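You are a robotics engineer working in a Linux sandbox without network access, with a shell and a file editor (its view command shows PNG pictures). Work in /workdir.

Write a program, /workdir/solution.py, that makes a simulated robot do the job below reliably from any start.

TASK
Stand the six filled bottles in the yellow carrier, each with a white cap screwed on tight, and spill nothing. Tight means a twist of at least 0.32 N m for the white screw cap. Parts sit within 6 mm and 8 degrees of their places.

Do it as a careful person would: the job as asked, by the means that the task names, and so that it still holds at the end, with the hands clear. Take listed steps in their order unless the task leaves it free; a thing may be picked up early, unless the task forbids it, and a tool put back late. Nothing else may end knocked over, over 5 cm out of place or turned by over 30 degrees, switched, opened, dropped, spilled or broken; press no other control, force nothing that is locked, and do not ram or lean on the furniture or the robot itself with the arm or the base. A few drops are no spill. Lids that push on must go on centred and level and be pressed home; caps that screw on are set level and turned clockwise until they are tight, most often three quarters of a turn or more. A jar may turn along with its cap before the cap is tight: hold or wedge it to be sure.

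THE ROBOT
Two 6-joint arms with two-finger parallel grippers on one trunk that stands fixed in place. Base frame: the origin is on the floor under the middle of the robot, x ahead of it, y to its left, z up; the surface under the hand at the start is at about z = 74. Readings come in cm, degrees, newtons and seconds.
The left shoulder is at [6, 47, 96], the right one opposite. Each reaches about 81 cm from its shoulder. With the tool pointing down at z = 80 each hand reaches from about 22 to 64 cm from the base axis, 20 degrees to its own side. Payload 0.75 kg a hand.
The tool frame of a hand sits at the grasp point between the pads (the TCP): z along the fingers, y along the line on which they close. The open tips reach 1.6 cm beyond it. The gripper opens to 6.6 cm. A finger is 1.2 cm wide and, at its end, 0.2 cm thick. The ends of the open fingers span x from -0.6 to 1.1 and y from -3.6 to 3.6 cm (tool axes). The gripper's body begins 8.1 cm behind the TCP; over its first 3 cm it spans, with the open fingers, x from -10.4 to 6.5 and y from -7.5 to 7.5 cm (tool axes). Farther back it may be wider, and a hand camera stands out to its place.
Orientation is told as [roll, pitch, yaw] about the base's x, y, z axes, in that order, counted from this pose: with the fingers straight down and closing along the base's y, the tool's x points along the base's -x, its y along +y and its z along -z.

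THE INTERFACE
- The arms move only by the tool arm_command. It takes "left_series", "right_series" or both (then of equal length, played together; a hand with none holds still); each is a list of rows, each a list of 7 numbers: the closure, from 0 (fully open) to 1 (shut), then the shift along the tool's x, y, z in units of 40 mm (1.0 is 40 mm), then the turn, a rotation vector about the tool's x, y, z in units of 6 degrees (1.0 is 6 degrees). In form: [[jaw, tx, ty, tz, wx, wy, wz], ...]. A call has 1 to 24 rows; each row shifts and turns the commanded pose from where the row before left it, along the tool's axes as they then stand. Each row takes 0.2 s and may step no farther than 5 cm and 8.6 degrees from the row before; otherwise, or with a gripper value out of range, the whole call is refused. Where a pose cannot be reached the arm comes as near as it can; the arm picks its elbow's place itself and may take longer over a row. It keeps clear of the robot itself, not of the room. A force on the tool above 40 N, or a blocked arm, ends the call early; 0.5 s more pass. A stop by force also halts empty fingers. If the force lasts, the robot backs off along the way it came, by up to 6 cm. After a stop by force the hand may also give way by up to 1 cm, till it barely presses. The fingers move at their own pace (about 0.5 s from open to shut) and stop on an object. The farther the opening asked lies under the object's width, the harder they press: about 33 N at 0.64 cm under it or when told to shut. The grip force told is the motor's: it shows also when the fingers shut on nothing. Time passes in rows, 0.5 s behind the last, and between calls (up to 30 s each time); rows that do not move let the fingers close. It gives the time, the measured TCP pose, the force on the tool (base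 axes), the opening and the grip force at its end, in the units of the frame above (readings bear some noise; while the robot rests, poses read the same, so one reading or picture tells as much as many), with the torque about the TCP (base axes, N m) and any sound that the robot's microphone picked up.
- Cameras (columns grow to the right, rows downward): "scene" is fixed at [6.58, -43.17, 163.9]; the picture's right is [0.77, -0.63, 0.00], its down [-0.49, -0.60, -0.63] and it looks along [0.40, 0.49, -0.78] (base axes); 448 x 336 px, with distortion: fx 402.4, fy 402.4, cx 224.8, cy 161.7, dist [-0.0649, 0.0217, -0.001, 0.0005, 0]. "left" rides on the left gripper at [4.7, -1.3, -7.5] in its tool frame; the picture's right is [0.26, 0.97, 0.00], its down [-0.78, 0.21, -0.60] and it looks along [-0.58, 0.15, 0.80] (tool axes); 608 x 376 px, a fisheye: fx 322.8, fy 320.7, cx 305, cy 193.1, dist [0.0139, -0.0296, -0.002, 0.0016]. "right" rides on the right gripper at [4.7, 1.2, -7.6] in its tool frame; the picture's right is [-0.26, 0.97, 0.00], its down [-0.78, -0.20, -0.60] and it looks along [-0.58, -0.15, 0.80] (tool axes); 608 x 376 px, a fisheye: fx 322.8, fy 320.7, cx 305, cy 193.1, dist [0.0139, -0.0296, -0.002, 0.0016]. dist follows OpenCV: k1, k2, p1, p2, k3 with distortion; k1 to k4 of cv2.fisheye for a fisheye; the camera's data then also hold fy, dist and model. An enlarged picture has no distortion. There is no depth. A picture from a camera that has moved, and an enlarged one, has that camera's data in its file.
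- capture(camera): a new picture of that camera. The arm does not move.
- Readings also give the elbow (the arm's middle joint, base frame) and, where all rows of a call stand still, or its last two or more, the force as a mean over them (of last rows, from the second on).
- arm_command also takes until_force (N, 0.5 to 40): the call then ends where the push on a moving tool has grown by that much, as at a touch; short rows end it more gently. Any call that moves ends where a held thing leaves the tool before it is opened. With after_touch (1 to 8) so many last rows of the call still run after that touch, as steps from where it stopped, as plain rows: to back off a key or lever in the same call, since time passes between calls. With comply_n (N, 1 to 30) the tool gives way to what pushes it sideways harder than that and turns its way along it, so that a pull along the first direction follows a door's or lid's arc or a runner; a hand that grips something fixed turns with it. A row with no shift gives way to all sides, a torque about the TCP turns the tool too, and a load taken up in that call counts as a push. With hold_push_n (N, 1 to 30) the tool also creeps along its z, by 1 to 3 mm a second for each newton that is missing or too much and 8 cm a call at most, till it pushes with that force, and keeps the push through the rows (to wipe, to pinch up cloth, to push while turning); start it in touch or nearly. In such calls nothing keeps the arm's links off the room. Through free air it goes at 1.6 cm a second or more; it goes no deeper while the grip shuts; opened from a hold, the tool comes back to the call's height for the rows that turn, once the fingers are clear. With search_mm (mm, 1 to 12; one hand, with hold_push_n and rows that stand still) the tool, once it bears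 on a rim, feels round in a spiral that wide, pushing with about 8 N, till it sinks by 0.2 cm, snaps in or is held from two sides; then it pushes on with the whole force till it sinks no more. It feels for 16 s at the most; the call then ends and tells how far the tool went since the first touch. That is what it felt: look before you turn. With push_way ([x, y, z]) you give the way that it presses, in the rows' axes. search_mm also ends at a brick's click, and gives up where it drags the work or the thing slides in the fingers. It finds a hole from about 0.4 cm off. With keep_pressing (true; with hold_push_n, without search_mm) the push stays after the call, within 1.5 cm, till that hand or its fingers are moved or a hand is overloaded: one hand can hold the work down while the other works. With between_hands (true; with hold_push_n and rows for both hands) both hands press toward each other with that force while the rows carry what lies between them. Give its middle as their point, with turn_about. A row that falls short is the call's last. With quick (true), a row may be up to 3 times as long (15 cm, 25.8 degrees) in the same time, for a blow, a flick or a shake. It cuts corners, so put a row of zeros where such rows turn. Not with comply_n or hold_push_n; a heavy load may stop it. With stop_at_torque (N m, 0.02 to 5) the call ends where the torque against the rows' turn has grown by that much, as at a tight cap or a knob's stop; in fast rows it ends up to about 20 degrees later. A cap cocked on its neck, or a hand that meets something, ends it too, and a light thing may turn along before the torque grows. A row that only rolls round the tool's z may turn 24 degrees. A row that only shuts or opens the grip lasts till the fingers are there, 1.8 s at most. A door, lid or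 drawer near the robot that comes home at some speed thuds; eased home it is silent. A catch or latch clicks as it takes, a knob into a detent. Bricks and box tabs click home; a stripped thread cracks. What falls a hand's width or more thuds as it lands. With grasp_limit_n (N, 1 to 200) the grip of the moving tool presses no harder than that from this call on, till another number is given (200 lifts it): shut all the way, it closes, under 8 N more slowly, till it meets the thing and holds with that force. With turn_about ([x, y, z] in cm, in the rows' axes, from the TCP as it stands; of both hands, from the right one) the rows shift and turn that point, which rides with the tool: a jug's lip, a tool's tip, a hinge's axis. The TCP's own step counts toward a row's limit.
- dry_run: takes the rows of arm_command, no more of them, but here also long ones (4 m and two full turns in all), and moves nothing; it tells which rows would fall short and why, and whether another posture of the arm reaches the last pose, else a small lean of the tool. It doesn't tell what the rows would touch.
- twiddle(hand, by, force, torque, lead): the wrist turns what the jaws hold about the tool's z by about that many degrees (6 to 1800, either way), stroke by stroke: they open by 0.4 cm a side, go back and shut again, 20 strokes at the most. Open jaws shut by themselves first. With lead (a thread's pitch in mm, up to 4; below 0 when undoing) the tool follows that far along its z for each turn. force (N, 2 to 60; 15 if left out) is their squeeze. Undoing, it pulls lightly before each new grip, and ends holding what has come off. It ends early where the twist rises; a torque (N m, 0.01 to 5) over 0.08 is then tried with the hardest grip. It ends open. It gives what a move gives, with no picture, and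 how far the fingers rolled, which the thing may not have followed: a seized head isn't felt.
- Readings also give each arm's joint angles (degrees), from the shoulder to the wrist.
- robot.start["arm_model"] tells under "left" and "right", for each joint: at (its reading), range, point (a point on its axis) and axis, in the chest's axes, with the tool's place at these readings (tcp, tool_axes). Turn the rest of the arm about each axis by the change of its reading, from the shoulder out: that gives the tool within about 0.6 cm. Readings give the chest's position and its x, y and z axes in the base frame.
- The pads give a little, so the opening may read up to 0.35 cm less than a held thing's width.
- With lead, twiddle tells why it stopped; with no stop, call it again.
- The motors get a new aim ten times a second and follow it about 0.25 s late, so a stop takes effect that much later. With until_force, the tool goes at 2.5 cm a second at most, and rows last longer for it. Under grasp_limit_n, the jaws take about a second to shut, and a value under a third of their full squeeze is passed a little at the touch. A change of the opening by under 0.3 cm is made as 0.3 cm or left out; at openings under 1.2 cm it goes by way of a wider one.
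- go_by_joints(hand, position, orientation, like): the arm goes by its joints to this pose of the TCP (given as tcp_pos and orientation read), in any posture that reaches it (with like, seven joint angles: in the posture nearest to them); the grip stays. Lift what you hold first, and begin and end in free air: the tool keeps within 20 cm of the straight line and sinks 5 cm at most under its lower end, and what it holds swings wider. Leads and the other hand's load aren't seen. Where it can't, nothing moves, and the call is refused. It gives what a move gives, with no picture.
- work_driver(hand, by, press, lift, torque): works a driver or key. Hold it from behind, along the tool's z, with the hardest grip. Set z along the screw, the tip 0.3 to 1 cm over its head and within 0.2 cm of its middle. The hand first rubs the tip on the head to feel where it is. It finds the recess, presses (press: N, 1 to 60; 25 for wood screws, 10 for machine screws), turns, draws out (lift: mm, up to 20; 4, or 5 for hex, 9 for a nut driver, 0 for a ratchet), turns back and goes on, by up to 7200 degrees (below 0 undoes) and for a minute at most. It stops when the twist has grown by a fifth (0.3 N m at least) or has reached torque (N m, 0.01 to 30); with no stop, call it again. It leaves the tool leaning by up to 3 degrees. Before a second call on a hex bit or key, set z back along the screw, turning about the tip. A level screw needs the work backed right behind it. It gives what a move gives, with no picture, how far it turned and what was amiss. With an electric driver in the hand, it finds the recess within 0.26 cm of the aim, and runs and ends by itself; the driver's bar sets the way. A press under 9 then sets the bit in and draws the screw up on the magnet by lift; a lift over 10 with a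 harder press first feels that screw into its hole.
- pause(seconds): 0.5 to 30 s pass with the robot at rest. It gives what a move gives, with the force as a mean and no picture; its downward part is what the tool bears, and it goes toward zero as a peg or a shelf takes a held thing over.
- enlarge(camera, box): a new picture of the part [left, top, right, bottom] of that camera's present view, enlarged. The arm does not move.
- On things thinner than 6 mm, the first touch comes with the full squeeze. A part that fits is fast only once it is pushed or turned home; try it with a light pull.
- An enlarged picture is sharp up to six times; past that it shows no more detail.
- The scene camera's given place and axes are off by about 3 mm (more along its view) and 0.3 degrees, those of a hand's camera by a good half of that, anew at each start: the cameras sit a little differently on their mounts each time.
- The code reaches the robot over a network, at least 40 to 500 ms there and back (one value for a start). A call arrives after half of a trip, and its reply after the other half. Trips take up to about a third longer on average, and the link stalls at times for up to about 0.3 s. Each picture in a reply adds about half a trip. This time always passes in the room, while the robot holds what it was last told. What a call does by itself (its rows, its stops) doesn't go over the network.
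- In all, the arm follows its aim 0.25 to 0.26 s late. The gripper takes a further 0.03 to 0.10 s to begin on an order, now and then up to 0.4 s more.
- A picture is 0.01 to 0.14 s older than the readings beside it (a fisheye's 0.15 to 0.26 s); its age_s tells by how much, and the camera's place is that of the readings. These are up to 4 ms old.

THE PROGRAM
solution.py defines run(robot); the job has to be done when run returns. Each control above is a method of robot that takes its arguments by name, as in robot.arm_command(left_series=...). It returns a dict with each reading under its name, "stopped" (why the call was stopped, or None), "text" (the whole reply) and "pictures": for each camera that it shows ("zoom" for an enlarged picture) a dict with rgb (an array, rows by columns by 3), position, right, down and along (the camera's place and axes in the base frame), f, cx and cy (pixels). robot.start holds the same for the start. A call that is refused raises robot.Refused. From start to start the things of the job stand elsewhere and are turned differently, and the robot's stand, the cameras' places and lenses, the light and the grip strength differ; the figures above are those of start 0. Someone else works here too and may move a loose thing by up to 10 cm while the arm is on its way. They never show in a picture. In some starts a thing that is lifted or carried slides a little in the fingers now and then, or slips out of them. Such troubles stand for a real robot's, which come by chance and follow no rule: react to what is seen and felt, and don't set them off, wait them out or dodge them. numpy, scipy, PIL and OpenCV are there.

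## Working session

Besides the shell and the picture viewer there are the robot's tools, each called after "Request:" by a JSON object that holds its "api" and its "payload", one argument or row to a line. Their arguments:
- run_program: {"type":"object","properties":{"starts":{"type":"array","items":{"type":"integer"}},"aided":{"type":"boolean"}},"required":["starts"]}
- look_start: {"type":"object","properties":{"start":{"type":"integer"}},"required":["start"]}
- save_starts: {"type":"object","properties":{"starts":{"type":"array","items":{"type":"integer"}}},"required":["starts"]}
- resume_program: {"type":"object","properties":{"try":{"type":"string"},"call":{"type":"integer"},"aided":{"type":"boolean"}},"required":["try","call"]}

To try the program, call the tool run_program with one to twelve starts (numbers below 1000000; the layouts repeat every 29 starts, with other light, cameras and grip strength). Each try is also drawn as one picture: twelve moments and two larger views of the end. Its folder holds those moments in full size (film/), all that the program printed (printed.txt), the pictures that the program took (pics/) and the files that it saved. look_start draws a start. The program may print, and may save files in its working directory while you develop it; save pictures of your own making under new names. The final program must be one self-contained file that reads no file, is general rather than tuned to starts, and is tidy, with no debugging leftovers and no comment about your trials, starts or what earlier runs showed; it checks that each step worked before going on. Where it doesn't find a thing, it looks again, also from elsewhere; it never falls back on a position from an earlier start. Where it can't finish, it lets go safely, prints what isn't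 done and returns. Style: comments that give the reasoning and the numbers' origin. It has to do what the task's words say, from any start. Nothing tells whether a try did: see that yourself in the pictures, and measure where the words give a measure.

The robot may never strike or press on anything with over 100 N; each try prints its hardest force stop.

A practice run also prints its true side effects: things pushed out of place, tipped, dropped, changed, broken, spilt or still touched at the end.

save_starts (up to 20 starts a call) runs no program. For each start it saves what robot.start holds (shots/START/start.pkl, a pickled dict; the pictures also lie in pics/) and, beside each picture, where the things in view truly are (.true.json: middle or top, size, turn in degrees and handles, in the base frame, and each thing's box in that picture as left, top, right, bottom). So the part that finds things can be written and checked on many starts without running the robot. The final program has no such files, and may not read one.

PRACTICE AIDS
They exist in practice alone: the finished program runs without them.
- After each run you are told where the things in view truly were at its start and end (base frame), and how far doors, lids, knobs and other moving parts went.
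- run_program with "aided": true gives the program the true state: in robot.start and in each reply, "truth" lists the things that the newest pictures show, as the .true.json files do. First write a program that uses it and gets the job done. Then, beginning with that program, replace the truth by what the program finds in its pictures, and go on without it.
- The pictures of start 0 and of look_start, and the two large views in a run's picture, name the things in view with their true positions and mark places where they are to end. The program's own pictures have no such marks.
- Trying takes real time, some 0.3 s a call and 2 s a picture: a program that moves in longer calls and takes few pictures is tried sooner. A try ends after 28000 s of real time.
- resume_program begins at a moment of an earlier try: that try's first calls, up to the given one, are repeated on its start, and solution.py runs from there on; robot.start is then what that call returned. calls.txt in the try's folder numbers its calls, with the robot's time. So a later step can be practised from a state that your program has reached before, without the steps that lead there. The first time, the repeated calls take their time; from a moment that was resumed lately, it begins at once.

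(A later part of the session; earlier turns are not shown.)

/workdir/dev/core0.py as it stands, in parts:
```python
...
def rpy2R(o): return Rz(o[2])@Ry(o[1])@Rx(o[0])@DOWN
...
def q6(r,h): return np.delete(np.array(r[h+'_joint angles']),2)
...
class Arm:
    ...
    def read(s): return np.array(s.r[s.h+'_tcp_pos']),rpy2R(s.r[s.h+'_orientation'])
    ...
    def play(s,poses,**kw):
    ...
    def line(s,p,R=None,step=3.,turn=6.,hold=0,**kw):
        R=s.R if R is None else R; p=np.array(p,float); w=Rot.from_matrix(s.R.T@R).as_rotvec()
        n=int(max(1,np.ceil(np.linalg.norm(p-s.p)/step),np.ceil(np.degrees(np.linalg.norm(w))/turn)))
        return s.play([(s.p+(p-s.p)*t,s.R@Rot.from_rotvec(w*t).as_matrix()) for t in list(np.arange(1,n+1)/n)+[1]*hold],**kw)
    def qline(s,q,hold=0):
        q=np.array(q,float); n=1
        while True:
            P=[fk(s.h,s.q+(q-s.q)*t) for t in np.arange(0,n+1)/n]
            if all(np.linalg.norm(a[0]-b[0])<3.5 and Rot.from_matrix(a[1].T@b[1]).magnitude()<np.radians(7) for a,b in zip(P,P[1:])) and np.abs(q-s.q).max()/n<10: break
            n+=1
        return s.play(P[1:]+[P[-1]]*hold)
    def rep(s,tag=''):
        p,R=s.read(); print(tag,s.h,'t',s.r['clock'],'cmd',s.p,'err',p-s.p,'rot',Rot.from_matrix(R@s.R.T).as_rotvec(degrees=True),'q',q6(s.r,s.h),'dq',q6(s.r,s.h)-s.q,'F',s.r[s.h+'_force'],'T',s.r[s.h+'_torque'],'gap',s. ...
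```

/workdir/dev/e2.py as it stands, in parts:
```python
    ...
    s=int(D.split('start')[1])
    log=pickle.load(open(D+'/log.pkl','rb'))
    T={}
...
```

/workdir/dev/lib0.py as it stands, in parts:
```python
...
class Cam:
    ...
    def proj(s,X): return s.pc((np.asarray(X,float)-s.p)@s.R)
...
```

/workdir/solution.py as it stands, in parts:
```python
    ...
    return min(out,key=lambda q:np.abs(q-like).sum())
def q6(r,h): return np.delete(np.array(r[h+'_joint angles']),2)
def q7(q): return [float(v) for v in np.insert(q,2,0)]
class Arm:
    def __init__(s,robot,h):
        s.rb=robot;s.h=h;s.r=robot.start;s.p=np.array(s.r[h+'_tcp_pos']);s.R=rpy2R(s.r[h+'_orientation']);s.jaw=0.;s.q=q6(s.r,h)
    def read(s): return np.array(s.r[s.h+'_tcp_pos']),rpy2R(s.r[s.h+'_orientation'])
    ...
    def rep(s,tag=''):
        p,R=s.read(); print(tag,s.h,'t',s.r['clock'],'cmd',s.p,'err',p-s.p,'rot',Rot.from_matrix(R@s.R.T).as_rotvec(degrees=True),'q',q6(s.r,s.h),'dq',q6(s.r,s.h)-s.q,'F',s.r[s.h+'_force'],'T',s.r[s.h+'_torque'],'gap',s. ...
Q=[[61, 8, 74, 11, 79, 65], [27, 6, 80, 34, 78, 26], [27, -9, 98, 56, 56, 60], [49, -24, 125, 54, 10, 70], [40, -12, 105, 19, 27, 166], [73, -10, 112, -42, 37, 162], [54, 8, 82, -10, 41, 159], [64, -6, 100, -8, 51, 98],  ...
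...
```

View /workdir/dev/a.png

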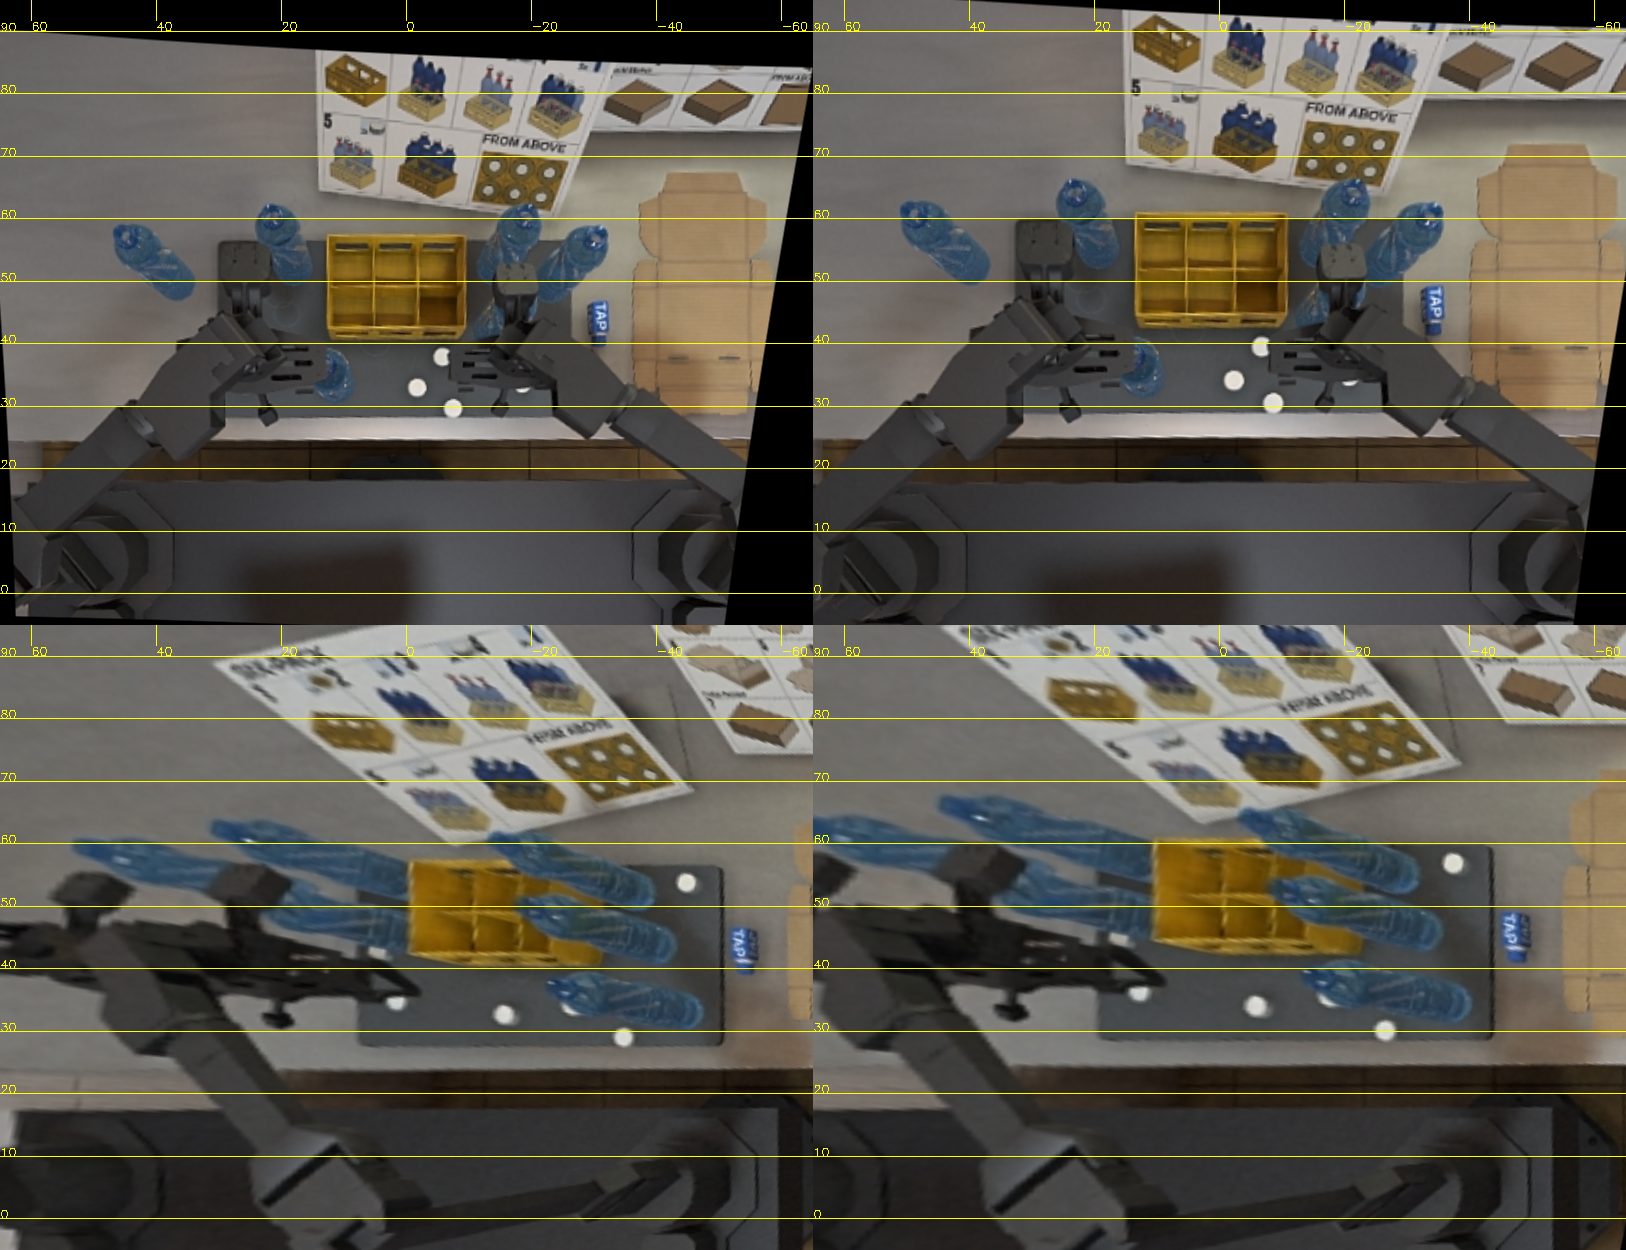

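```bash
cd /workdir; cat > dev/e5.py <<'E'
import sys; sys.path.insert(0,'dev')
from lib0 import *
ims=[];ms=[]
for s in range(29):
  if s==17: continue
  d=pickle.load(open(f'shots/{s}/start.pkl','rb'))
  for h in ('left','right'):
    rgb=d['pictures'][h]['rgb']
    f=cv2.GaussianBlur(rgb.astype(np.float32),(0,0),1)
    mx,mn=f.max(2),f.min(2); grey=(mx-mn<.3*mx)&(mx>40)&(mx<235)
    gain=np.median(f[grey]/f[grey].mean(1,keepdims=True),0); f=f/gain
    r,g,b=f.transpose(2,0,1)
    yel=(b<.42*r)&(g>.6*r)&(g<.98*r)&(r>35)
    blu=((b-r)>.17*(b+r)+4)&(g-r>.3*(b-r))
    o=np.zeros_like(rgb); o[yel]=(0,255,255); o[blu]=(255,100,0)
    print(s,h,gain,np.percentile(g[yel]/r[yel],[5,50,95]) if yel.any() else 0,np.percentile(b[yel]/r[yel],[5,50,95]) if yel.any() else 0,np.percentile(((b-r)/(b+r))[blu],[5,50,95]) if blu.any() else 0)
    if s%2==0 and h=='right' or s%2==1 and h=='left': ims.append(cv2.resize(np.hstack([rgb[:,:,::-1],o]),None,fx=.39,fy=.39,interpolation=cv2.INTER_AREA))
cv2.imwrite('dev/a.png',np.vstack([np.hstack(ims[i:i+4]) for i in range(0,28,4)]))
E
python3 dev/e5.py
```

```text
0 left [0.984 1.014 1.005] [0.675 0.78  0.82 ] [0.053 0.24  0.399] [0.215 0.322 0.469]
0 right [1.041 1.002 0.96 ] [0.628 0.756 0.818] [0.022 0.172 0.387] [0.207 0.306 0.52 ]
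1 left [1.063 0.999 0.938] [0.66  0.784 0.825] [0.043 0.248 0.406] [0.218 0.327 0.491]
1 right [1.021 1.008 0.971] [0.627 0.757 0.812] [0.021 0.174 0.386] [0.203 0.282 0.384]
2 left [1.026 1.007 0.968] [0.659 0.788 0.828] [0.035 0.25  0.41 ] [0.218 0.326 0.462]
2 right [0.996 1.018 0.992] [0.64  0.761 0.824] [0.024 0.213 0.397] [0.212 0.317 0.417]
3 left [0.99  1.028 0.983] [0.676 0.778 0.823] [0.048 0.215 0.394] [0.218 0.318 0.479]
3 right [1.057 1.006 0.942] [0.619 0.764 0.819] [0.013 0.167 0.39 ] [0.219 0.329 0.536]
4 left [0.996 1.009 0.997] [0.722 0.797 0.844] [0.09  0.303 0.41 ] [0.21  0.319 0.462]
4 right [1.016 1.011 0.978] [0.661 0.784 0.848] [0.041 0.218 0.391] [0.208 0.301 0.407]
5 left [1.032 1.003 0.967] [0.683 0.8   0.835] [0.052 0.254 0.394] [0.211 0.322 0.456]
5 right [1.023 1.003 0.976] [0.65  0.767 0.826] [0.032 0.204 0.391] [0.211 0.301 0.438]
6 left [1.008 1.015 0.978] [0.655 0.79  0.827] [0.028 0.244 0.4  ] [0.223 0.321 0.54 ]
6 right [0.956 1.018 1.031] [0.668 0.759 0.822] [0.049 0.197 0.389] [0.211 0.307 0.424]
7 left [1.032 1.005 0.964] [0.717 0.785 0.836] [0.065 0.239 0.399] [0.213 0.311 0.476]
7 right [1.038 1.009 0.959] [0.647 0.746 0.823] [0.014 0.137 0.374] [0.212 0.313 0.506]
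8 left [1.001 1.003 0.997] [0.615 0.732 0.811] [0.024 0.199 0.389] [0.218 0.318 0.454]
8 right [0.997 1.003 1.003] [0.619 0.747 0.811] [0.023 0.194 0.395] [0.202 0.298 0.411]
9 left [1.037 1.007 0.957] [0.701 0.798 0.839] [0.095 0.321 0.409] [0.214 0.319 0.462]
9 right [1.072 1.002 0.929] [0.621 0.743 0.825] [0.011 0.183 0.392] [0.207 0.29  0.407]
10 left [1.032 1.004 0.965] [0.686 0.769 0.826] [0.106 0.338 0.416] [0.217 0.326 0.498]
10 right [1.058 1.003 0.94 ] [0.645 0.755 0.816] [0.031 0.141 0.379] [0.212 0.319 0.434]
11 left [1.032 1.001 0.969] [0.641 0.776 0.817] [0.029 0.199 0.388] [0.212 0.315 0.446]
11 right [1.039 1.01  0.954] [0.627 0.765 0.82 ] [0.012 0.198 0.39 ] [0.206 0.3   0.466]
12 left [1.021 1.    0.98 ] [0.682 0.78  0.821] [0.056 0.24  0.393] [0.214 0.309 0.433]
12 right [1.031 1.009 0.964] [0.642 0.755 0.804] [0.023 0.194 0.382] [0.214 0.319 0.459]
13 left [1.036 1.016 0.95 ] [0.685 0.781 0.828] [0.05  0.204 0.388] [0.21  0.31  0.459]
13 right [1.035 1.008 0.965] [0.651 0.775 0.839] [0.005 0.179 0.382] [0.211 0.304 0.456]
14 left [1.052 1.008 0.94 ] [0.697 0.791 0.838] [0.087 0.333 0.411] [0.22  0.33  0.467]
14 right [1.105 1.    0.895] [0.623 0.741 0.812] [0.012 0.182 0.379] [0.208 0.287 0.403]
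15 left [1.014 1.022 0.965] [0.695 0.772 0.816] [0.05  0.209 0.396] [0.217 0.325 0.465]
15 right [1.05  1.014 0.942] [0.621 0.759 0.819] [0.01  0.183 0.385] [0.206 0.31  0.47 ]
16 left [1.032 1.01  0.961] [0.675 0.785 0.831] [0.033 0.22  0.393] [0.209 0.312 0.408]
16 right [1.026 1.004 0.976] [0.676 0.778 0.849] [0.02  0.162 0.371] [0.213 0.318 0.463]
18 left [0.979 1.02  1.002] [0.725 0.789 0.837] [0.087 0.232 0.398] [0.214 0.318 0.476]
18 right [1.046 1.01  0.952] [0.717 0.814 0.86 ] [0.07  0.284 0.406] [0.205 0.301 0.446]
19 left [1.066 1.003 0.935] [0.703 0.774 0.825] [0.062 0.202 0.405] [0.217 0.313 0.457]
19 right [1.075 1.008 0.924] [0.644 0.776 0.826] [0.015 0.227 0.395] [0.208 0.306 0.454]
20 left [1.025 1.001 0.978] [0.651 0.782 0.823] [0.032 0.223 0.394] [0.216 0.321 0.499]
20 right [1.027 1.002 0.975] [0.653 0.76  0.824] [0.031 0.195 0.407] [0.215 0.314 0.461]
21 left [1.037 1.013 0.95 ] [0.675 0.775 0.815] [0.036 0.196 0.404] [0.219 0.32  0.441]
21 right [1.001 1.02  0.983] [0.665 0.784 0.826] [0.024 0.231 0.395] [0.212 0.314 0.477]
22 left [0.985 1.016 1.   ] [0.674 0.778 0.82 ] [0.057 0.193 0.396] [0.215 0.325 0.445]
22 right [1.043 1.001 0.964] [0.626 0.79  0.844] [0.022 0.227 0.389] [0.203 0.308 0.473]
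23 left [0.994 1.004 1.004] [0.676 0.761 0.812] [0.05  0.199 0.405] [0.215 0.328 0.433]
23 right [1.003 1.013 0.987] [0.652 0.758 0.811] [0.028 0.167 0.39 ] [0.209 0.311 0.437]
24 left [0.999 1.014 0.987] [0.707 0.776 0.822] [0.065 0.176 0.392] [0.211 0.316 0.46 ]
24 right [1.072 1.007 0.932] [0.641 0.793 0.84 ] [0.015 0.209 0.395] [0.214 0.323 0.456]
25 left [1.058 1.003 0.94 ] [0.7   0.772 0.827] [0.054 0.172 0.409] [0.219 0.331 0.494]
25 right [1.059 1.009 0.934] [0.684 0.788 0.853] [0.06  0.17  0.388] [0.206 0.309 0.451]
26 left [1.059 1.019 0.923] [0.649 0.78  0.824] [0.026 0.291 0.409] [0.216 0.322 0.452]
26 right [1.001 1.024 0.978] [0.63  0.754 0.812] [0.014 0.16  0.382] [0.213 0.324 0.435]
27 left [0.987 1.005 1.009] [0.636 0.773 0.818] [0.023 0.207 0.4  ] [0.215 0.311 0.451]
27 right [0.986 1.009 1.01 ] [0.643 0.784 0.846] [0.025 0.225 0.388] [0.209 0.313 0.461]
28 left [1.022 1.011 0.968] [0.683 0.78  0.824] [0.056 0.183 0.393] [0.22  0.327 0.462]
28 right [1.051 1.019 0.938] [0.638 0.762 0.833] [0.019 0.204 0.392] [0.217 0.314 0.443]
```

View /workdir/dev/a.png

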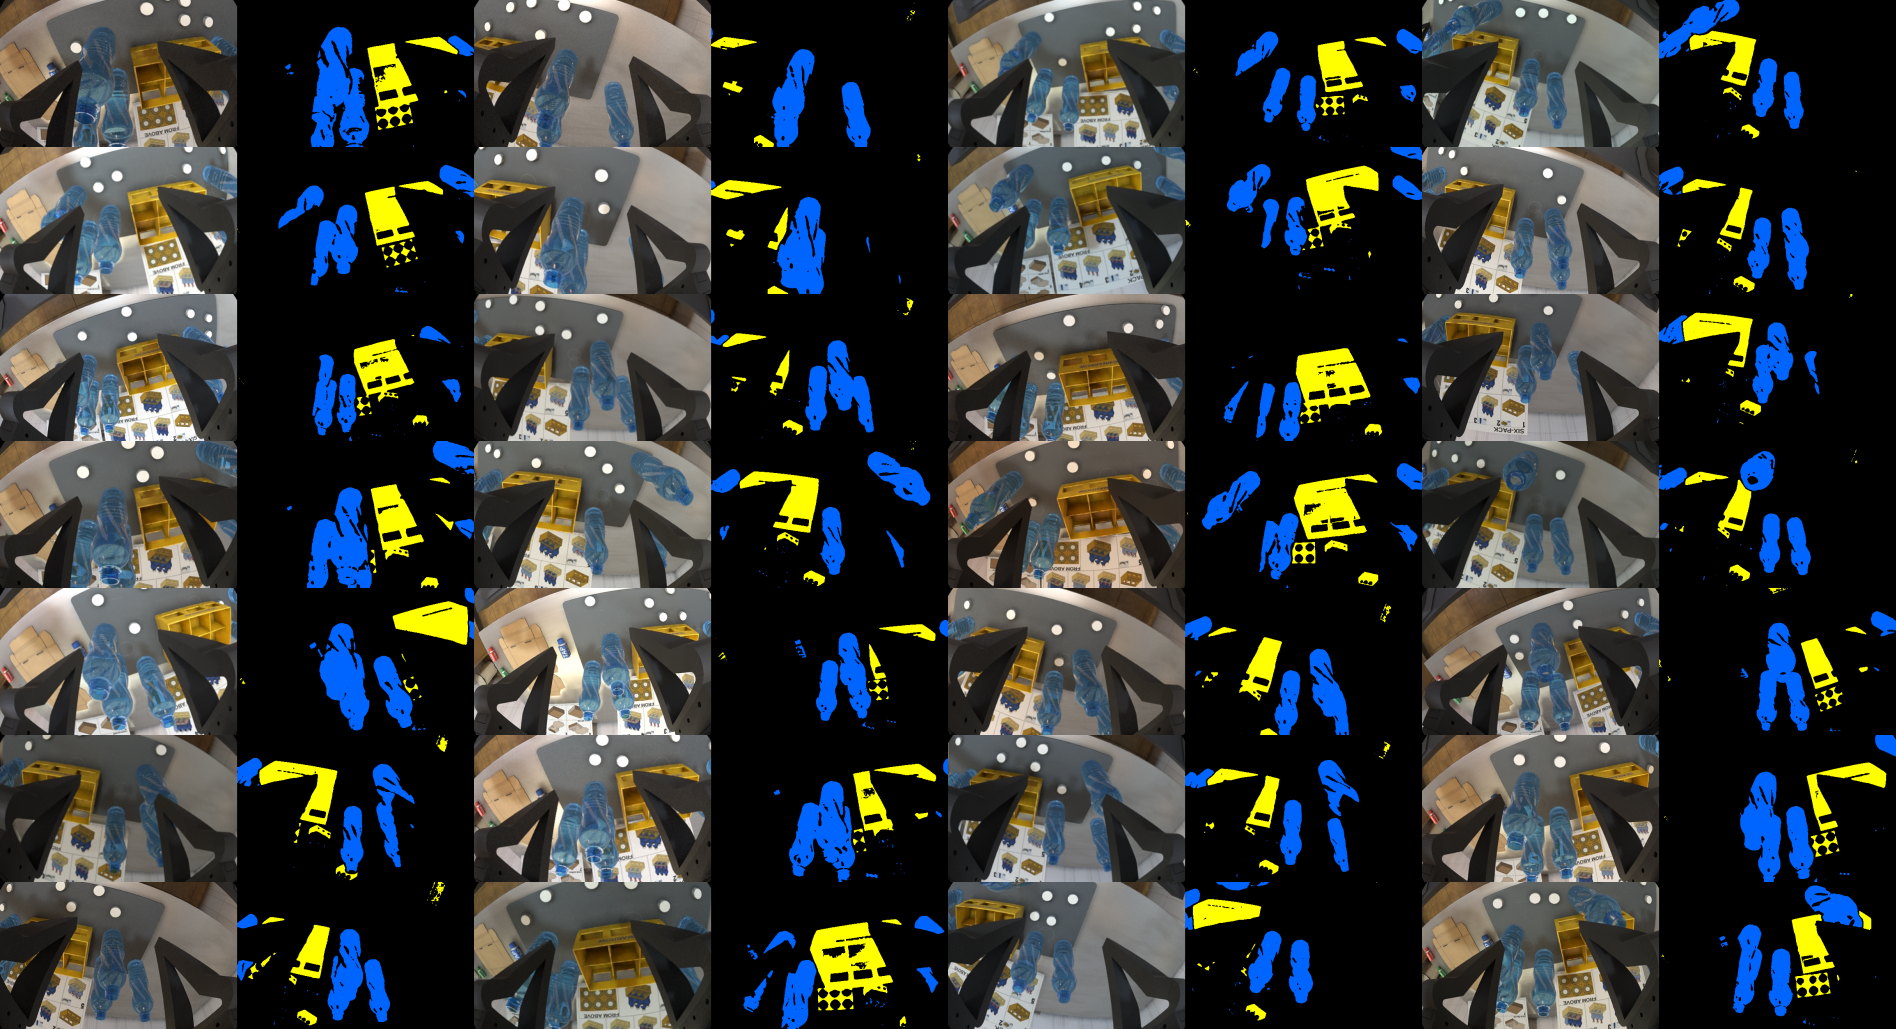

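```bash
cd /workdir; cat > dev/x2.py <<'E'
def run(robot):
    log=[]
    L,R=Arm(robot,'left'),Arm(robot,'right')
    L.line([L.p[0],L.p[1],112]); L.qline([5,-10,80,0,100,5])
    cam=robot.start['pictures']['scene']
    def shot(tag,jaw=None):
        if jaw is not None: R.jaw=jaw
        R.play([(R.p,R.R)]*4); p,Rm=R.read(); R.rep(tag)
        X=p+Rm@[0,0,-10]-cam['position']; u=cam['f']*(X@cam['right'])/(X@cam['along'])+cam['cx']; v=cam['f']*(X@cam['down'])/(X@cam['along'])+cam['cy']
        box=[int(max(0,u-95)),int(max(0,v-75)),int(min(448,u+95)),int(min(336,v+75))]
        log.append((tag,p,Rm,robot.enlarge(camera='scene',box=box)['pictures']['zoom'],robot.capture(camera='right')['pictures']['right'],q6(R.r,'right')))
    R.line([31,-3,105]); R.line([31,-3,90]); az=np.degrees(np.arctan2(47.08,53.45))
    R.line(R.p,rpy2R([0,0,az])); shot('x')
    shot('xc',0.55)
    R.jaw=0
    R.line(R.p,rpy2R([0,0,az-90])); shot('y')
    R.line(R.p,rpy2R([0,0,az+90])); shot('y2')
    R.line(R.p,rpy2R([0,0,az+170])); shot('x2')
    pickle.dump(log,open('log.pkl','wb'))
E
cat dev/core0.py dev/x2.py > solution.py
```

```text
(no output)
```

Request:
{"api": "run_program", "payload": {
  "starts": [15],
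  "aided": true
}}

```text
start 15: the program ran to its end; ended at 38 s after 24 calls; force stops 0; side effects: none; picture: runs/006_start15/film.png
truly, at the start (base frame, cm): filled bottle middle [55.3, 21.6, 86.7], turned 3.0 degrees; filled bottle middle [54.3, 31.0, 86.7], turned -66.0 degrees; filled bottle middle [33.7, 13.4, 86.7], turned -117.0 degrees; filled bottle middle [54.6, -16.5, 86.7], turned -90.0 degrees; filled bottle middle [51.6, -26.0, 86.7], turned -90.0 degrees; filled bottle middle [44.6, -19.0, 86.7], turned -90.0 degrees; white screw cap middle [35.1, 24.8, 75.7], turned -118.0 degrees; white screw cap middle [30.6, -8.1, 75.7], turned 155.0 degrees; white screw cap middle [37.2, -13.3, 75.7], turned 34.0 degrees; white screw cap middle [37.8, -1.9, 75.7], turned -15.0 degrees; white screw cap middle [35.7, -25.2, 75.7], turned 61.0 degrees; white screw cap middle [30.0, -23.1, 75.7], turned -8.0 degrees; grey work board middle [44.1, 1.0, 74.5], turned -90.0 degrees; bottle carrier middle [49.6, 1.0, 79.6], turned -90.0 degrees; blue water sample middle [44.6, -34.5, 75.4], turned -178.0 degrees
truly, at the end (base frame, cm): filled bottle middle [55.3, 21.6, 86.7], turned 3.0 degrees; filled bottle middle [54.3, 31.0, 86.7], turned -66.0 degrees; filled bottle middle [33.7, 13.4, 86.7], turned -117.0 degrees; filled bottle middle [54.6, -16.5, 86.7], turned -90.0 degrees; filled bottle middle [51.6, -26.0, 86.7], turned -90.0 degrees; filled bottle middle [44.6, -19.0, 86.7], turned -90.0 degrees; white screw cap middle [35.1, 24.8, 75.7], turned -118.0 degrees; white screw cap middle [30.6, -8.1, 75.7], turned 155.0 degrees; white screw cap middle [37.2, -13.3, 75.7], turned 34.0 degrees; white screw cap middle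 [37.8, -1.9, 75.7], turned -15.0 degrees; white screw cap middle [35.7, -25.2, 75.7], turned 61.0 degrees; white screw cap middle [30.0, -23.1, 75.7], turned -8.0 degrees; grey work board middle [44.1, 1.0, 74.5], turned -90.0 degrees; bottle carrier middle [49.6, 1.0, 79.6], turned -90.0 degrees; blue water sample middle [44.6, -34.5, 75.4], turned -178.0 degrees; six-pack leaflet middle [72.4, -1.4, 87.3], turned -94.0 degrees
x right t 11.0 cmd [31. -3. 90.] err [ 0.01 -0.03  0.14] rot [ 0.01  0.14 -0.07] q [60.3 33.7 70.9  0.1 75.5 19. ] dq [-0.1  -0.02 -0.21  0.1   0.33 -0.02] F [-1.3, -1.7, -1.1] T [0.03, -0.02, 0.0] gap 6.6 0.1
xc right t 13.9 cmd [31. -3. 90.] err [0.03 0.03 0.05] rot [ 0.22  0.06 -0.07] q [60.3 33.7 71.1  0.1 75.2 19. ] dq [-0.1  -0.02 -0.01  0.1   0.03 -0.02] F [0.3, 2.6, 0.7] T [-0.1, 0.01, -0.02] gap 3.0 0.0
y right t 20.4 cmd [31. -3. 90.] err [ 0.01 -0.01  0.02] rot [0.01 0.14 0.53] q [ 60.3  33.7  71.1   0.2  75.2 108.3] dq [-0.1  -0.02 -0.01  0.2   0.03 -0.72] F [-0.4, -0.5, 1.0] T [0.06, -0.04, 0.01] gap 6.6 0.1
y2 right t 30.8 cmd [31. -3. 90.] err [ 0.03  0.   -0.03] rot [ 0.08  0.07 -0.27] q [ 60.3  33.7  71.2   0.1  75.1 -70.8] dq [-0.1  -0.02  0.09  0.1  -0.07  0.18] F [0.9, 0.4, 0.7] T [-0.1, 0.03, 0.0] gap 6.6 0.1
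x2 right t 37.1 cmd [31. -3. 90.] err [ 0.06  0.01 -0.03] rot [ 0.14 -0.03 -0.17] q [  60.3   33.7   71.2    0.    75.  -150.9] dq [-0.1  -0.02  0.09 -0.   -0.17  0.08] F [1.1, 1.2, -0.3] T [-0.05, 0.03, -0.02] gap 6.6 0.0
```

```bash
cd /workdir; cat > dev/e6.py <<'E'
import sys; sys.path.insert(0,'dev')
from lib0 import *
log=pickle.load(open(sorted(glob.glob('runs/*start15'))[-1]+'/log.pkl','rb'))
out=[]
for tag,p,R,z,hp,q in log:
    c=Cam(z); ax=R[:,1] if tag[0]=='x' else R[:,0]
    a,b=np.meshgrid(np.arange(-13,13,.05),np.arange(-24,3,.05))
    uv=c.proj(p+a[...,None]*ax+b[...,None]*R[:,2]).astype(np.float32); im=cv2.remap(c.rgb,uv[...,0],uv[...,1],cv2.INTER_CUBIC)[:,:,::-1].copy()
    im=(255*(im/255.)**.7).astype(np.uint8)
    for k in range(-12,13,2):
        for j in range(-24,3,2): cv2.circle(im,(int((k+13)*20),int((j+24)*20)),1,(0,255,255) if k and j else (0,0,255),-1)
        cv2.putText(im,str(k),(int((k+13)*20)-6,535),0,.35,(0,255,255))
    for j in range(-22,3,2): cv2.putText(im,str(j),(0,int((j+24)*20)+3),0,.35,(0,255,255))
    cv2.putText(im,tag,(30,20),0,.7,(0,255,0)); out.append(im)
out.append(cv2.resize(log[1][4]['rgb'][:,:,::-1],(520,540)))
cv2.imwrite('dev/a.png',np.vstack([np.hstack(out[:3]),np.hstack(out[3:])]))
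E
python3 dev/e6.py
```

```text
(no output)
```

View /workdir/dev/a.png

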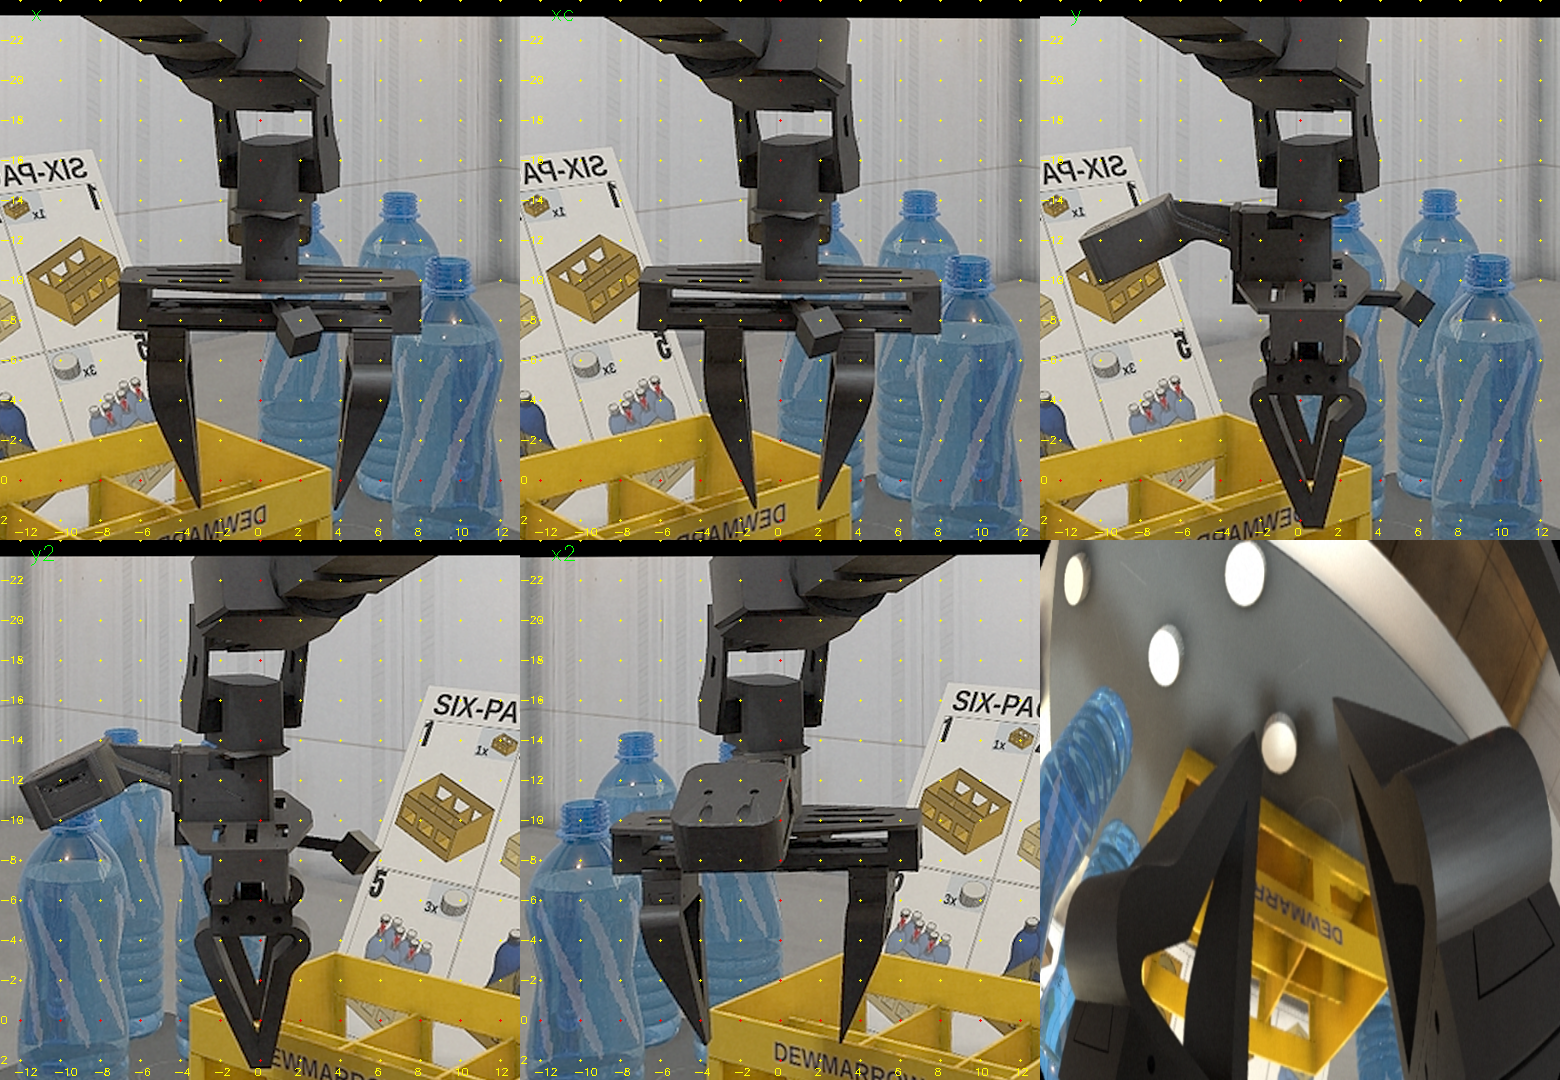

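```bash
cd /workdir; cat > dev/core1.py <<'E'
import numpy as np, cv2, pickle
from scipy.spatial.transform import Rotation
from scipy.optimize import least_squares
np.set_printoptions(precision=2,suppress=True,linewidth=190)
X,Y,Z=np.eye(3)
DOWN=np.diag([-1.,1,-1])
LOW=np.array([-175,-104,2,-175,-105,-175.]);HIGH=np.array([175,70,178,175,126,175.])
UPPER=np.array([5.955,0,30.]);FOREARM=30.;HAND=19.97
def turn(axis,deg):
    a=np.radians(deg); m=np.zeros(np.shape(a)+(3,3)); i,j=(axis+1)%3,(axis+2)%3
    m[...,axis,axis]=1; m[...,i,i]=m[...,j,j]=np.cos(a); m[...,j,i]=np.sin(a); m[...,i,j]=-np.sin(a)
    return m
def rotvec(w): return Rotation.from_rotvec(w,degrees=True).as_matrix()
def angle_of(R): return Rotation.from_matrix(R).as_rotvec(degrees=True)
def from_rpy(o): return Rotation.from_euler('xyz',o,degrees=True).as_matrix()@DOWN
def to_rpy(R): return Rotation.from_matrix(R@DOWN).as_euler('xyz',degrees=True)
def tool_axes(az,dip=90.,roll=0.): return turn(2,az)@turn(1,90.+np.asarray(dip))@turn(2,roll)
def unit(v): return v/np.linalg.norm(v,axis=-1,keepdims=True)
class Arm:
    def __init__(s,robot,name,cal):
        s.rb=robot; s.name=name; s.sign=1 if name=='right' else -1; s.shoulder=np.array([6,-47.*s.sign,96]); s.cal=np.array(cal,float); s.jaw=0.
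        s.r=robot.start; s.u=s.q; s.cmd=s.read(); s.way=np.zeros(6)
    def chain(s,q,cal=None):
        cal=s.cal if cal is None else cal
        q=np.asarray(q,float)+cal[:6]; S=s.shoulder+cal[6:9]
        R=turn(2,s.sign*q[...,0])@turn(1,q[...,1]); E=S+R@UPPER; R=R@turn(1,q[...,2]); W=E+R[...,2]*FOREARM
        R=R@turn(2,s.sign*q[...,3])@turn(1,q[...,4])@turn(2,s.sign*q[...,5])
        return W+R[...,2]*HAND,R,E,W
    def nominal(s,q): return s.chain(q,s.cal*0)[:2]
    def solve(s,p,R,bend=1,cal=None):
        cal=s.cal if cal is None else cal
        W=np.asarray(p)-R[...,2]*HAND-s.shoulder-cal[6:9]
        a=np.degrees(np.arctan2(W[...,1],W[...,0])); r=np.hypot(W[...,0],W[...,1]); L=np.linalg.norm(UPPER); off=np.degrees(np.arctan2(UPPER[0],UPPER[2]))
        with np.errstate(invalid='ignore'): b=np.arccos((r*r+W[...,2]**2-L*L-FOREARM**2)/(2*FOREARM*L))
        q2=np.degrees(np.arctan2(r,W[...,2])-np.arctan2(FOREARM*np.sin(b),L+FOREARM*np.cos(b)))-off; q3=np.degrees(b)+off
        M=np.swapaxes(turn(2,a)@turn(1,q2+q3),-1,-2)@R
        q4=np.degrees(np.arctan2(bend*M[...,1,2],bend*M[...,0,2])); q5=bend*np.degrees(np.arccos(np.clip(M[...,2,2],-1,1))); q6=np.degrees(np.arctan2(bend*M[...,2,1],-bend*M[...,2,0]))
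        return np.stack([s.sign*a,q2,q3,s.sign*q4,q5,s.sign*q6],-1)-cal[:6]
    @property
    def q(s): return np.delete(np.array(s.r[s.name+'_joint angles']),2)
    @property
    def gap(s): return s.r[s.name+'_finger_gap']
    def read(s): return np.array(s.r[s.name+'_tcp_pos']),from_rpy(s.r[s.name+'_orientation'])
    def true(s,p,R,q):
        pn,Rn=s.nominal(q); pt,Rt=s.chain(q)[:2]; D=Rt@Rn.T
        return pt+D@(p-pn),D@R
    def pose(s): return s.true(*s.read(),s.q)
    def fineq(s):
        q=s.q; f=s.solve(*s.read(),np.sign(q[4]),s.cal*0)
        return f if np.abs(f-q).max()<.5 else q
    def sync(s,q):
        p,R=s.nominal(q)
        s.r=s.rb.go_by_joints(hand=s.name,position=p.tolist(),orientation=to_rpy(R).tolist(),like=np.insert(q,2,0).tolist()); s.way=np.sign(q-s.u); s.u=np.array(q); s.cmd=(p,R)
    def play(s,qs,**kw):
        rows=[]
        for q in qs:
            p,R=s.nominal(q); p0,R0=s.cmd
            rows.append([s.jaw]+(R0.T@(p-p0)/4).tolist()+(angle_of(R0.T@R)/6).tolist()); s.cmd=(p,R)
            s.way=np.where(np.abs(q-s.u)>1e-3,np.sign(q-s.u),s.way); s.u=np.array(q)
        for i in range(0,len(rows),24):
            s.r=s.rb.arm_command(**{s.name+'_series':rows[i:i+24]},**kw)
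            if s.r['stopped']: print('STOP',s.r['stopped']); s.lost(); return False
        return True
    def lost(s): s.u=s.fineq(); s.cmd=s.nominal(s.u)
    def raw(s,rows,**kw):
        s.r=s.rb.arm_command(**{s.name+'_series':rows},**kw); s.lost(); return s.r
    def qline(s,q,hold=0):
        q=np.array(q,float); n=1
        while True:
            t=np.arange(0,n+1)/n; Q=s.u+(q-s.u)*t[:,None]; P,R=s.nominal(Q)
            if np.linalg.norm(np.diff(P,axis=0),axis=1).max()<3.5 and np.linalg.norm(angle_of(np.swapaxes(R[:-1],1,2)@R[1:]),axis=1).max()<8 and np.abs(q-s.u).max()/n<10: break
            n+=1
        return s.play(list(Q[1:])+[q]*hold)
    def line(s,p,R=None,step=2.,hold=0,keep=False,**kw):
        bend=np.sign(s.u[4]); p=np.array(p,float)
        q0=s.aim if keep else s.u
        p0,R0=s.chain(q0)[:2]; R=R0 if R is None else R; w=angle_of(R0.T@R)
        n=int(max(1,np.ceil(np.linalg.norm(p-p0)/step),np.ceil(np.linalg.norm(w)/(3*step)))); t=np.r_[np.arange(1,n+1)/n,[1]*hold][:,None]
        Q=s.solve(p0+(p-p0)*t,R0@rotvec(w*t),bend); assert np.isfinite(Q).all() and (Q>LOW).all() and (Q<HIGH).all(),Q
        off=s.u-q0; s.aim=Q[-1]
        return s.play(Q+off,**kw)
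    def settle(s,tol=.07,n=5,verbose=True):
        band=np.array([.0,.45,.25,.1,.1,.2]); moved=s.way.copy()
        for i in range(n):
            q=s.fineq(); e=s.aim-q; pa,Ra=s.chain(s.aim)[:2]; p,R=s.pose()
            if verbose: print('   settle',i,e,p-pa,np.linalg.norm(angle_of(R@Ra.T)).round(2))
            if np.linalg.norm(p-pa)<tol and np.linalg.norm(angle_of(R@Ra.T))<.35: break
            act=np.abs(e)>np.array([.04,.04,.06,.12,.12,.2])
            d=np.where(act,e+np.where(np.sign(e)!=s.way,1.3*band*np.sign(e),0),0)
            s.play([s.u+d])
    def grip(s,jaw,**kw):
        s.jaw=jaw; s.play([s.u],**kw)
    def rep(s,tag=''):
        p,R=s.pose(); print(tag,s.name,'t',s.r['clock'],'p',p,'z',R[:,2].round(3),'y',R[:,1].round(3),'q',s.q,'F',s.r[s.name+'_force'],'T',s.r[s.name+'_torque'],'gap',s.gap,s.r[s.name+'_grasp_force'])
def truth(robot,name,near):
    r=robot.capture(camera='scene')
    T=[t for t in r['truth'] if t['name']==name] if isinstance(r['truth'],list) else [t for t in r['truth']['things'] if t['name']==name]
    if not T: print('   truth none'); return None
    t=min(T,key=lambda t:np.linalg.norm(np.array(t['centre'])-near)); print('   truth',{k:v for k,v in t.items() if k not in('box','size')}); return t
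E
cat > dev/cal0.py <<'E'
import sys; sys.path.insert(0,'dev')
from core1 import *
out={}
class RB: pass
for s in (0,18,19):
  D=pickle.load(open(f'dev/true{s}.pkl','rb')); RB.start=pickle.load(open(f'shots/{s}/start.pkl','rb'))
  for h in ('left','right'):
    A=Arm(RB,h,np.zeros(15)); d=[a for a in D if a[0]==h and a[8]>.87 and abs(a[1][4])>22]
    sig=np.r_[[5]*6,[1]*3,[.2]*3,[.2]*3]
    def res(x):
        A.cal=x; o=[]
        for _,q,pt,Rt,ptt,Rtt,cp,cR,_,_ in d:
            p,R=A.true(pt,Rt,q); pc=p+R@(cp+x[9:12]); Rc=R@rotvec(x[12:15])@cR; pm=ptt+Rtt@cp; w=angle_of(Rtt@cR@Rc.T)
            o.append(np.r_[(pm-pc)+np.cross(np.radians(w),np.array([49.6,1,80.])-pm),w]/[.06,.06,.06,.25,.25,.15])
        return np.r_[np.ravel(o),x/sig]
    x=least_squares(res,np.zeros(15),loss='soft_l1').x; out[s,h]=x.round(3).tolist()
print('CAL=',out)
E
python3 dev/cal0.py > dev/cals.py; cat dev/cals.py
cat > dev/x3.py <<'E'
def run(robot):
    L,R=Arm(robot,'left',CAL[18,'left']),Arm(robot,'right',CAL[18,'right'])
    for A in (L,R): A.line(A.pose()[0]*[1,1,0]+[0,0,110]); A.sync(A.u)
    L.qline([20,-10,80,0,100,20])
    b=np.array([45.2,-17.2,75]); Rg=tool_axes(5,10); g=b+[0,0,13.8]
    pre=g-Rg[:,2]*9
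    q=R.solve(pre+[0,0,20],Rg); print(q,R.solve(pre,Rg),R.solve(g,Rg))
    R.qline(q); R.line(pre,Rg); R.settle(); R.rep('pre')
    robot.capture(camera='right')
    R.line(g,keep=True,step=1); R.settle(); R.rep('at'); truth(robot,'filled bottle',g)
    robot.capture(camera='right')
    R.grip(1); R.rep('shut'); truth(robot,'filled bottle',g)
    robot.capture(camera='right')
    R.line(g+[0,0,3],keep=True,step=.7,hold=2); R.rep('lift'); truth(robot,'filled bottle',g)
    R.settle(); R.rep('lift'); truth(robot,'filled bottle',g)
    R.line([34,-14,91.8],keep=True,step=1.5); R.rep('back')
    s=np.array([33,15,75.]); Rs=tool_axes(35,10)
    R.line(s+[0,0,16.8],Rs,keep=True,step=1.5,hold=2); R.settle(); R.rep('over'); truth(robot,'filled bottle',s+[0,0,14])
    R.line(s+[0,0,13.8],Rs,keep=True,step=.5,hold=2); R.rep('down'); truth(robot,'filled bottle',s+[0,0,14])
    R.line(s+[0,0,13.0],Rs,keep=True,step=.5,hold=2); R.rep('down'); truth(robot,'filled bottle',s+[0,0,14])
    R.grip(0); R.rep('open'); truth(robot,'filled bottle',s+[0,0,14])
    R.line(s+[0,0,13.8],Rs,hold=1); R.settle(); R.grip(1); R.rep('shut'); t=truth(robot,'filled bottle',s+[0,0,14])
    c=np.array([30,27.3,75]); Rc=tool_axes(0)
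    for yaw in (90,):
        Rc=tool_axes(yaw); print(L.solve(c+[0,0,30],Rc),L.solve(c+[0,0,2],Rc))
    Rc=tool_axes(90)
    L.qline(L.solve(c+[0,0,32],Rc)); L.line(c+[0,0,8],Rc); L.settle(); robot.capture(camera='left'); L.rep('overcap')
    L.grip(.3)
    L.line(c+[0,0,1.85],keep=True,step=1); L.settle(); L.rep('atcap'); robot.capture(camera='left')
    L.grip(1); L.rep('shut'); truth(robot,'white screw cap',c)
    L.line(c+[0,0,32],keep=True,step=2); L.settle(); L.rep('up'); truth(robot,'white screw cap',c+[0,0,30]); robot.capture(camera='left')
    m=np.array(t['centre'])+[0,0,11.7]; Rm=tool_axes(-50)
    L.qline(L.solve(m+[0,0,7],Rm)); L.line(m+[0,0,6],Rm); L.settle(); robot.capture(camera='left'); robot.enlarge(camera='left',box=[180,0,430,250])
    L.line(m+[0,0,3.2],Rm,keep=True,step=1); L.settle(); L.rep('above'); robot.capture(camera='left'); robot.enlarge(camera='left',box=[180,0,430,250]); truth(robot,'white screw cap',m)
    print(R.r['text'])
E
cat dev/core1.py dev/cals.py dev/x3.py > solution.py
```

```text
CAL= {(0, 'left'): [-0.737, 0.263, -0.065, 3.333, 1.454, 2.496, 0.709, 0.434, 0.315, 0.134, -0.164, -0.281, -0.097, -0.025, 0.001], (0, 'right'): [0.011, 0.547, -0.543, 0.014, -1.93, -1.529, -0.823, -0.1, 0.141, 0.123, 0.055, 0.124, -0.061, 0.095, -0.005], (18, 'left'): [0.306, 0.467, -0.337, -1.218, 0.878, -0.847, 0.162, -0.23, 0.107, 0.072, 0.022, -0.132, -0.151, -0.071, -0.001], (18, 'right'): [0.049, 0.409, -0.297, -0.702, 2.434, -1.79, 0.694, 0.052, 0.135, 0.174, 0.184, -0.302, 0.094, -0.146, -0.008], (19, 'left'): [-2.172, 0.517, -0.842, 6.886, 2.186, 1.05, 0.417, 0.611, 0.295, 0.015, 0.092, -0.005, -0.182, -0.031, -0.007], (19, 'right'): [0.977, 0.585, -0.38, -3.379, 0.903, -1.5, 0.128, 0.293, 0.11, -0.09, 0.006, -0.071, 0.087, -0.236, -0.004]}
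```

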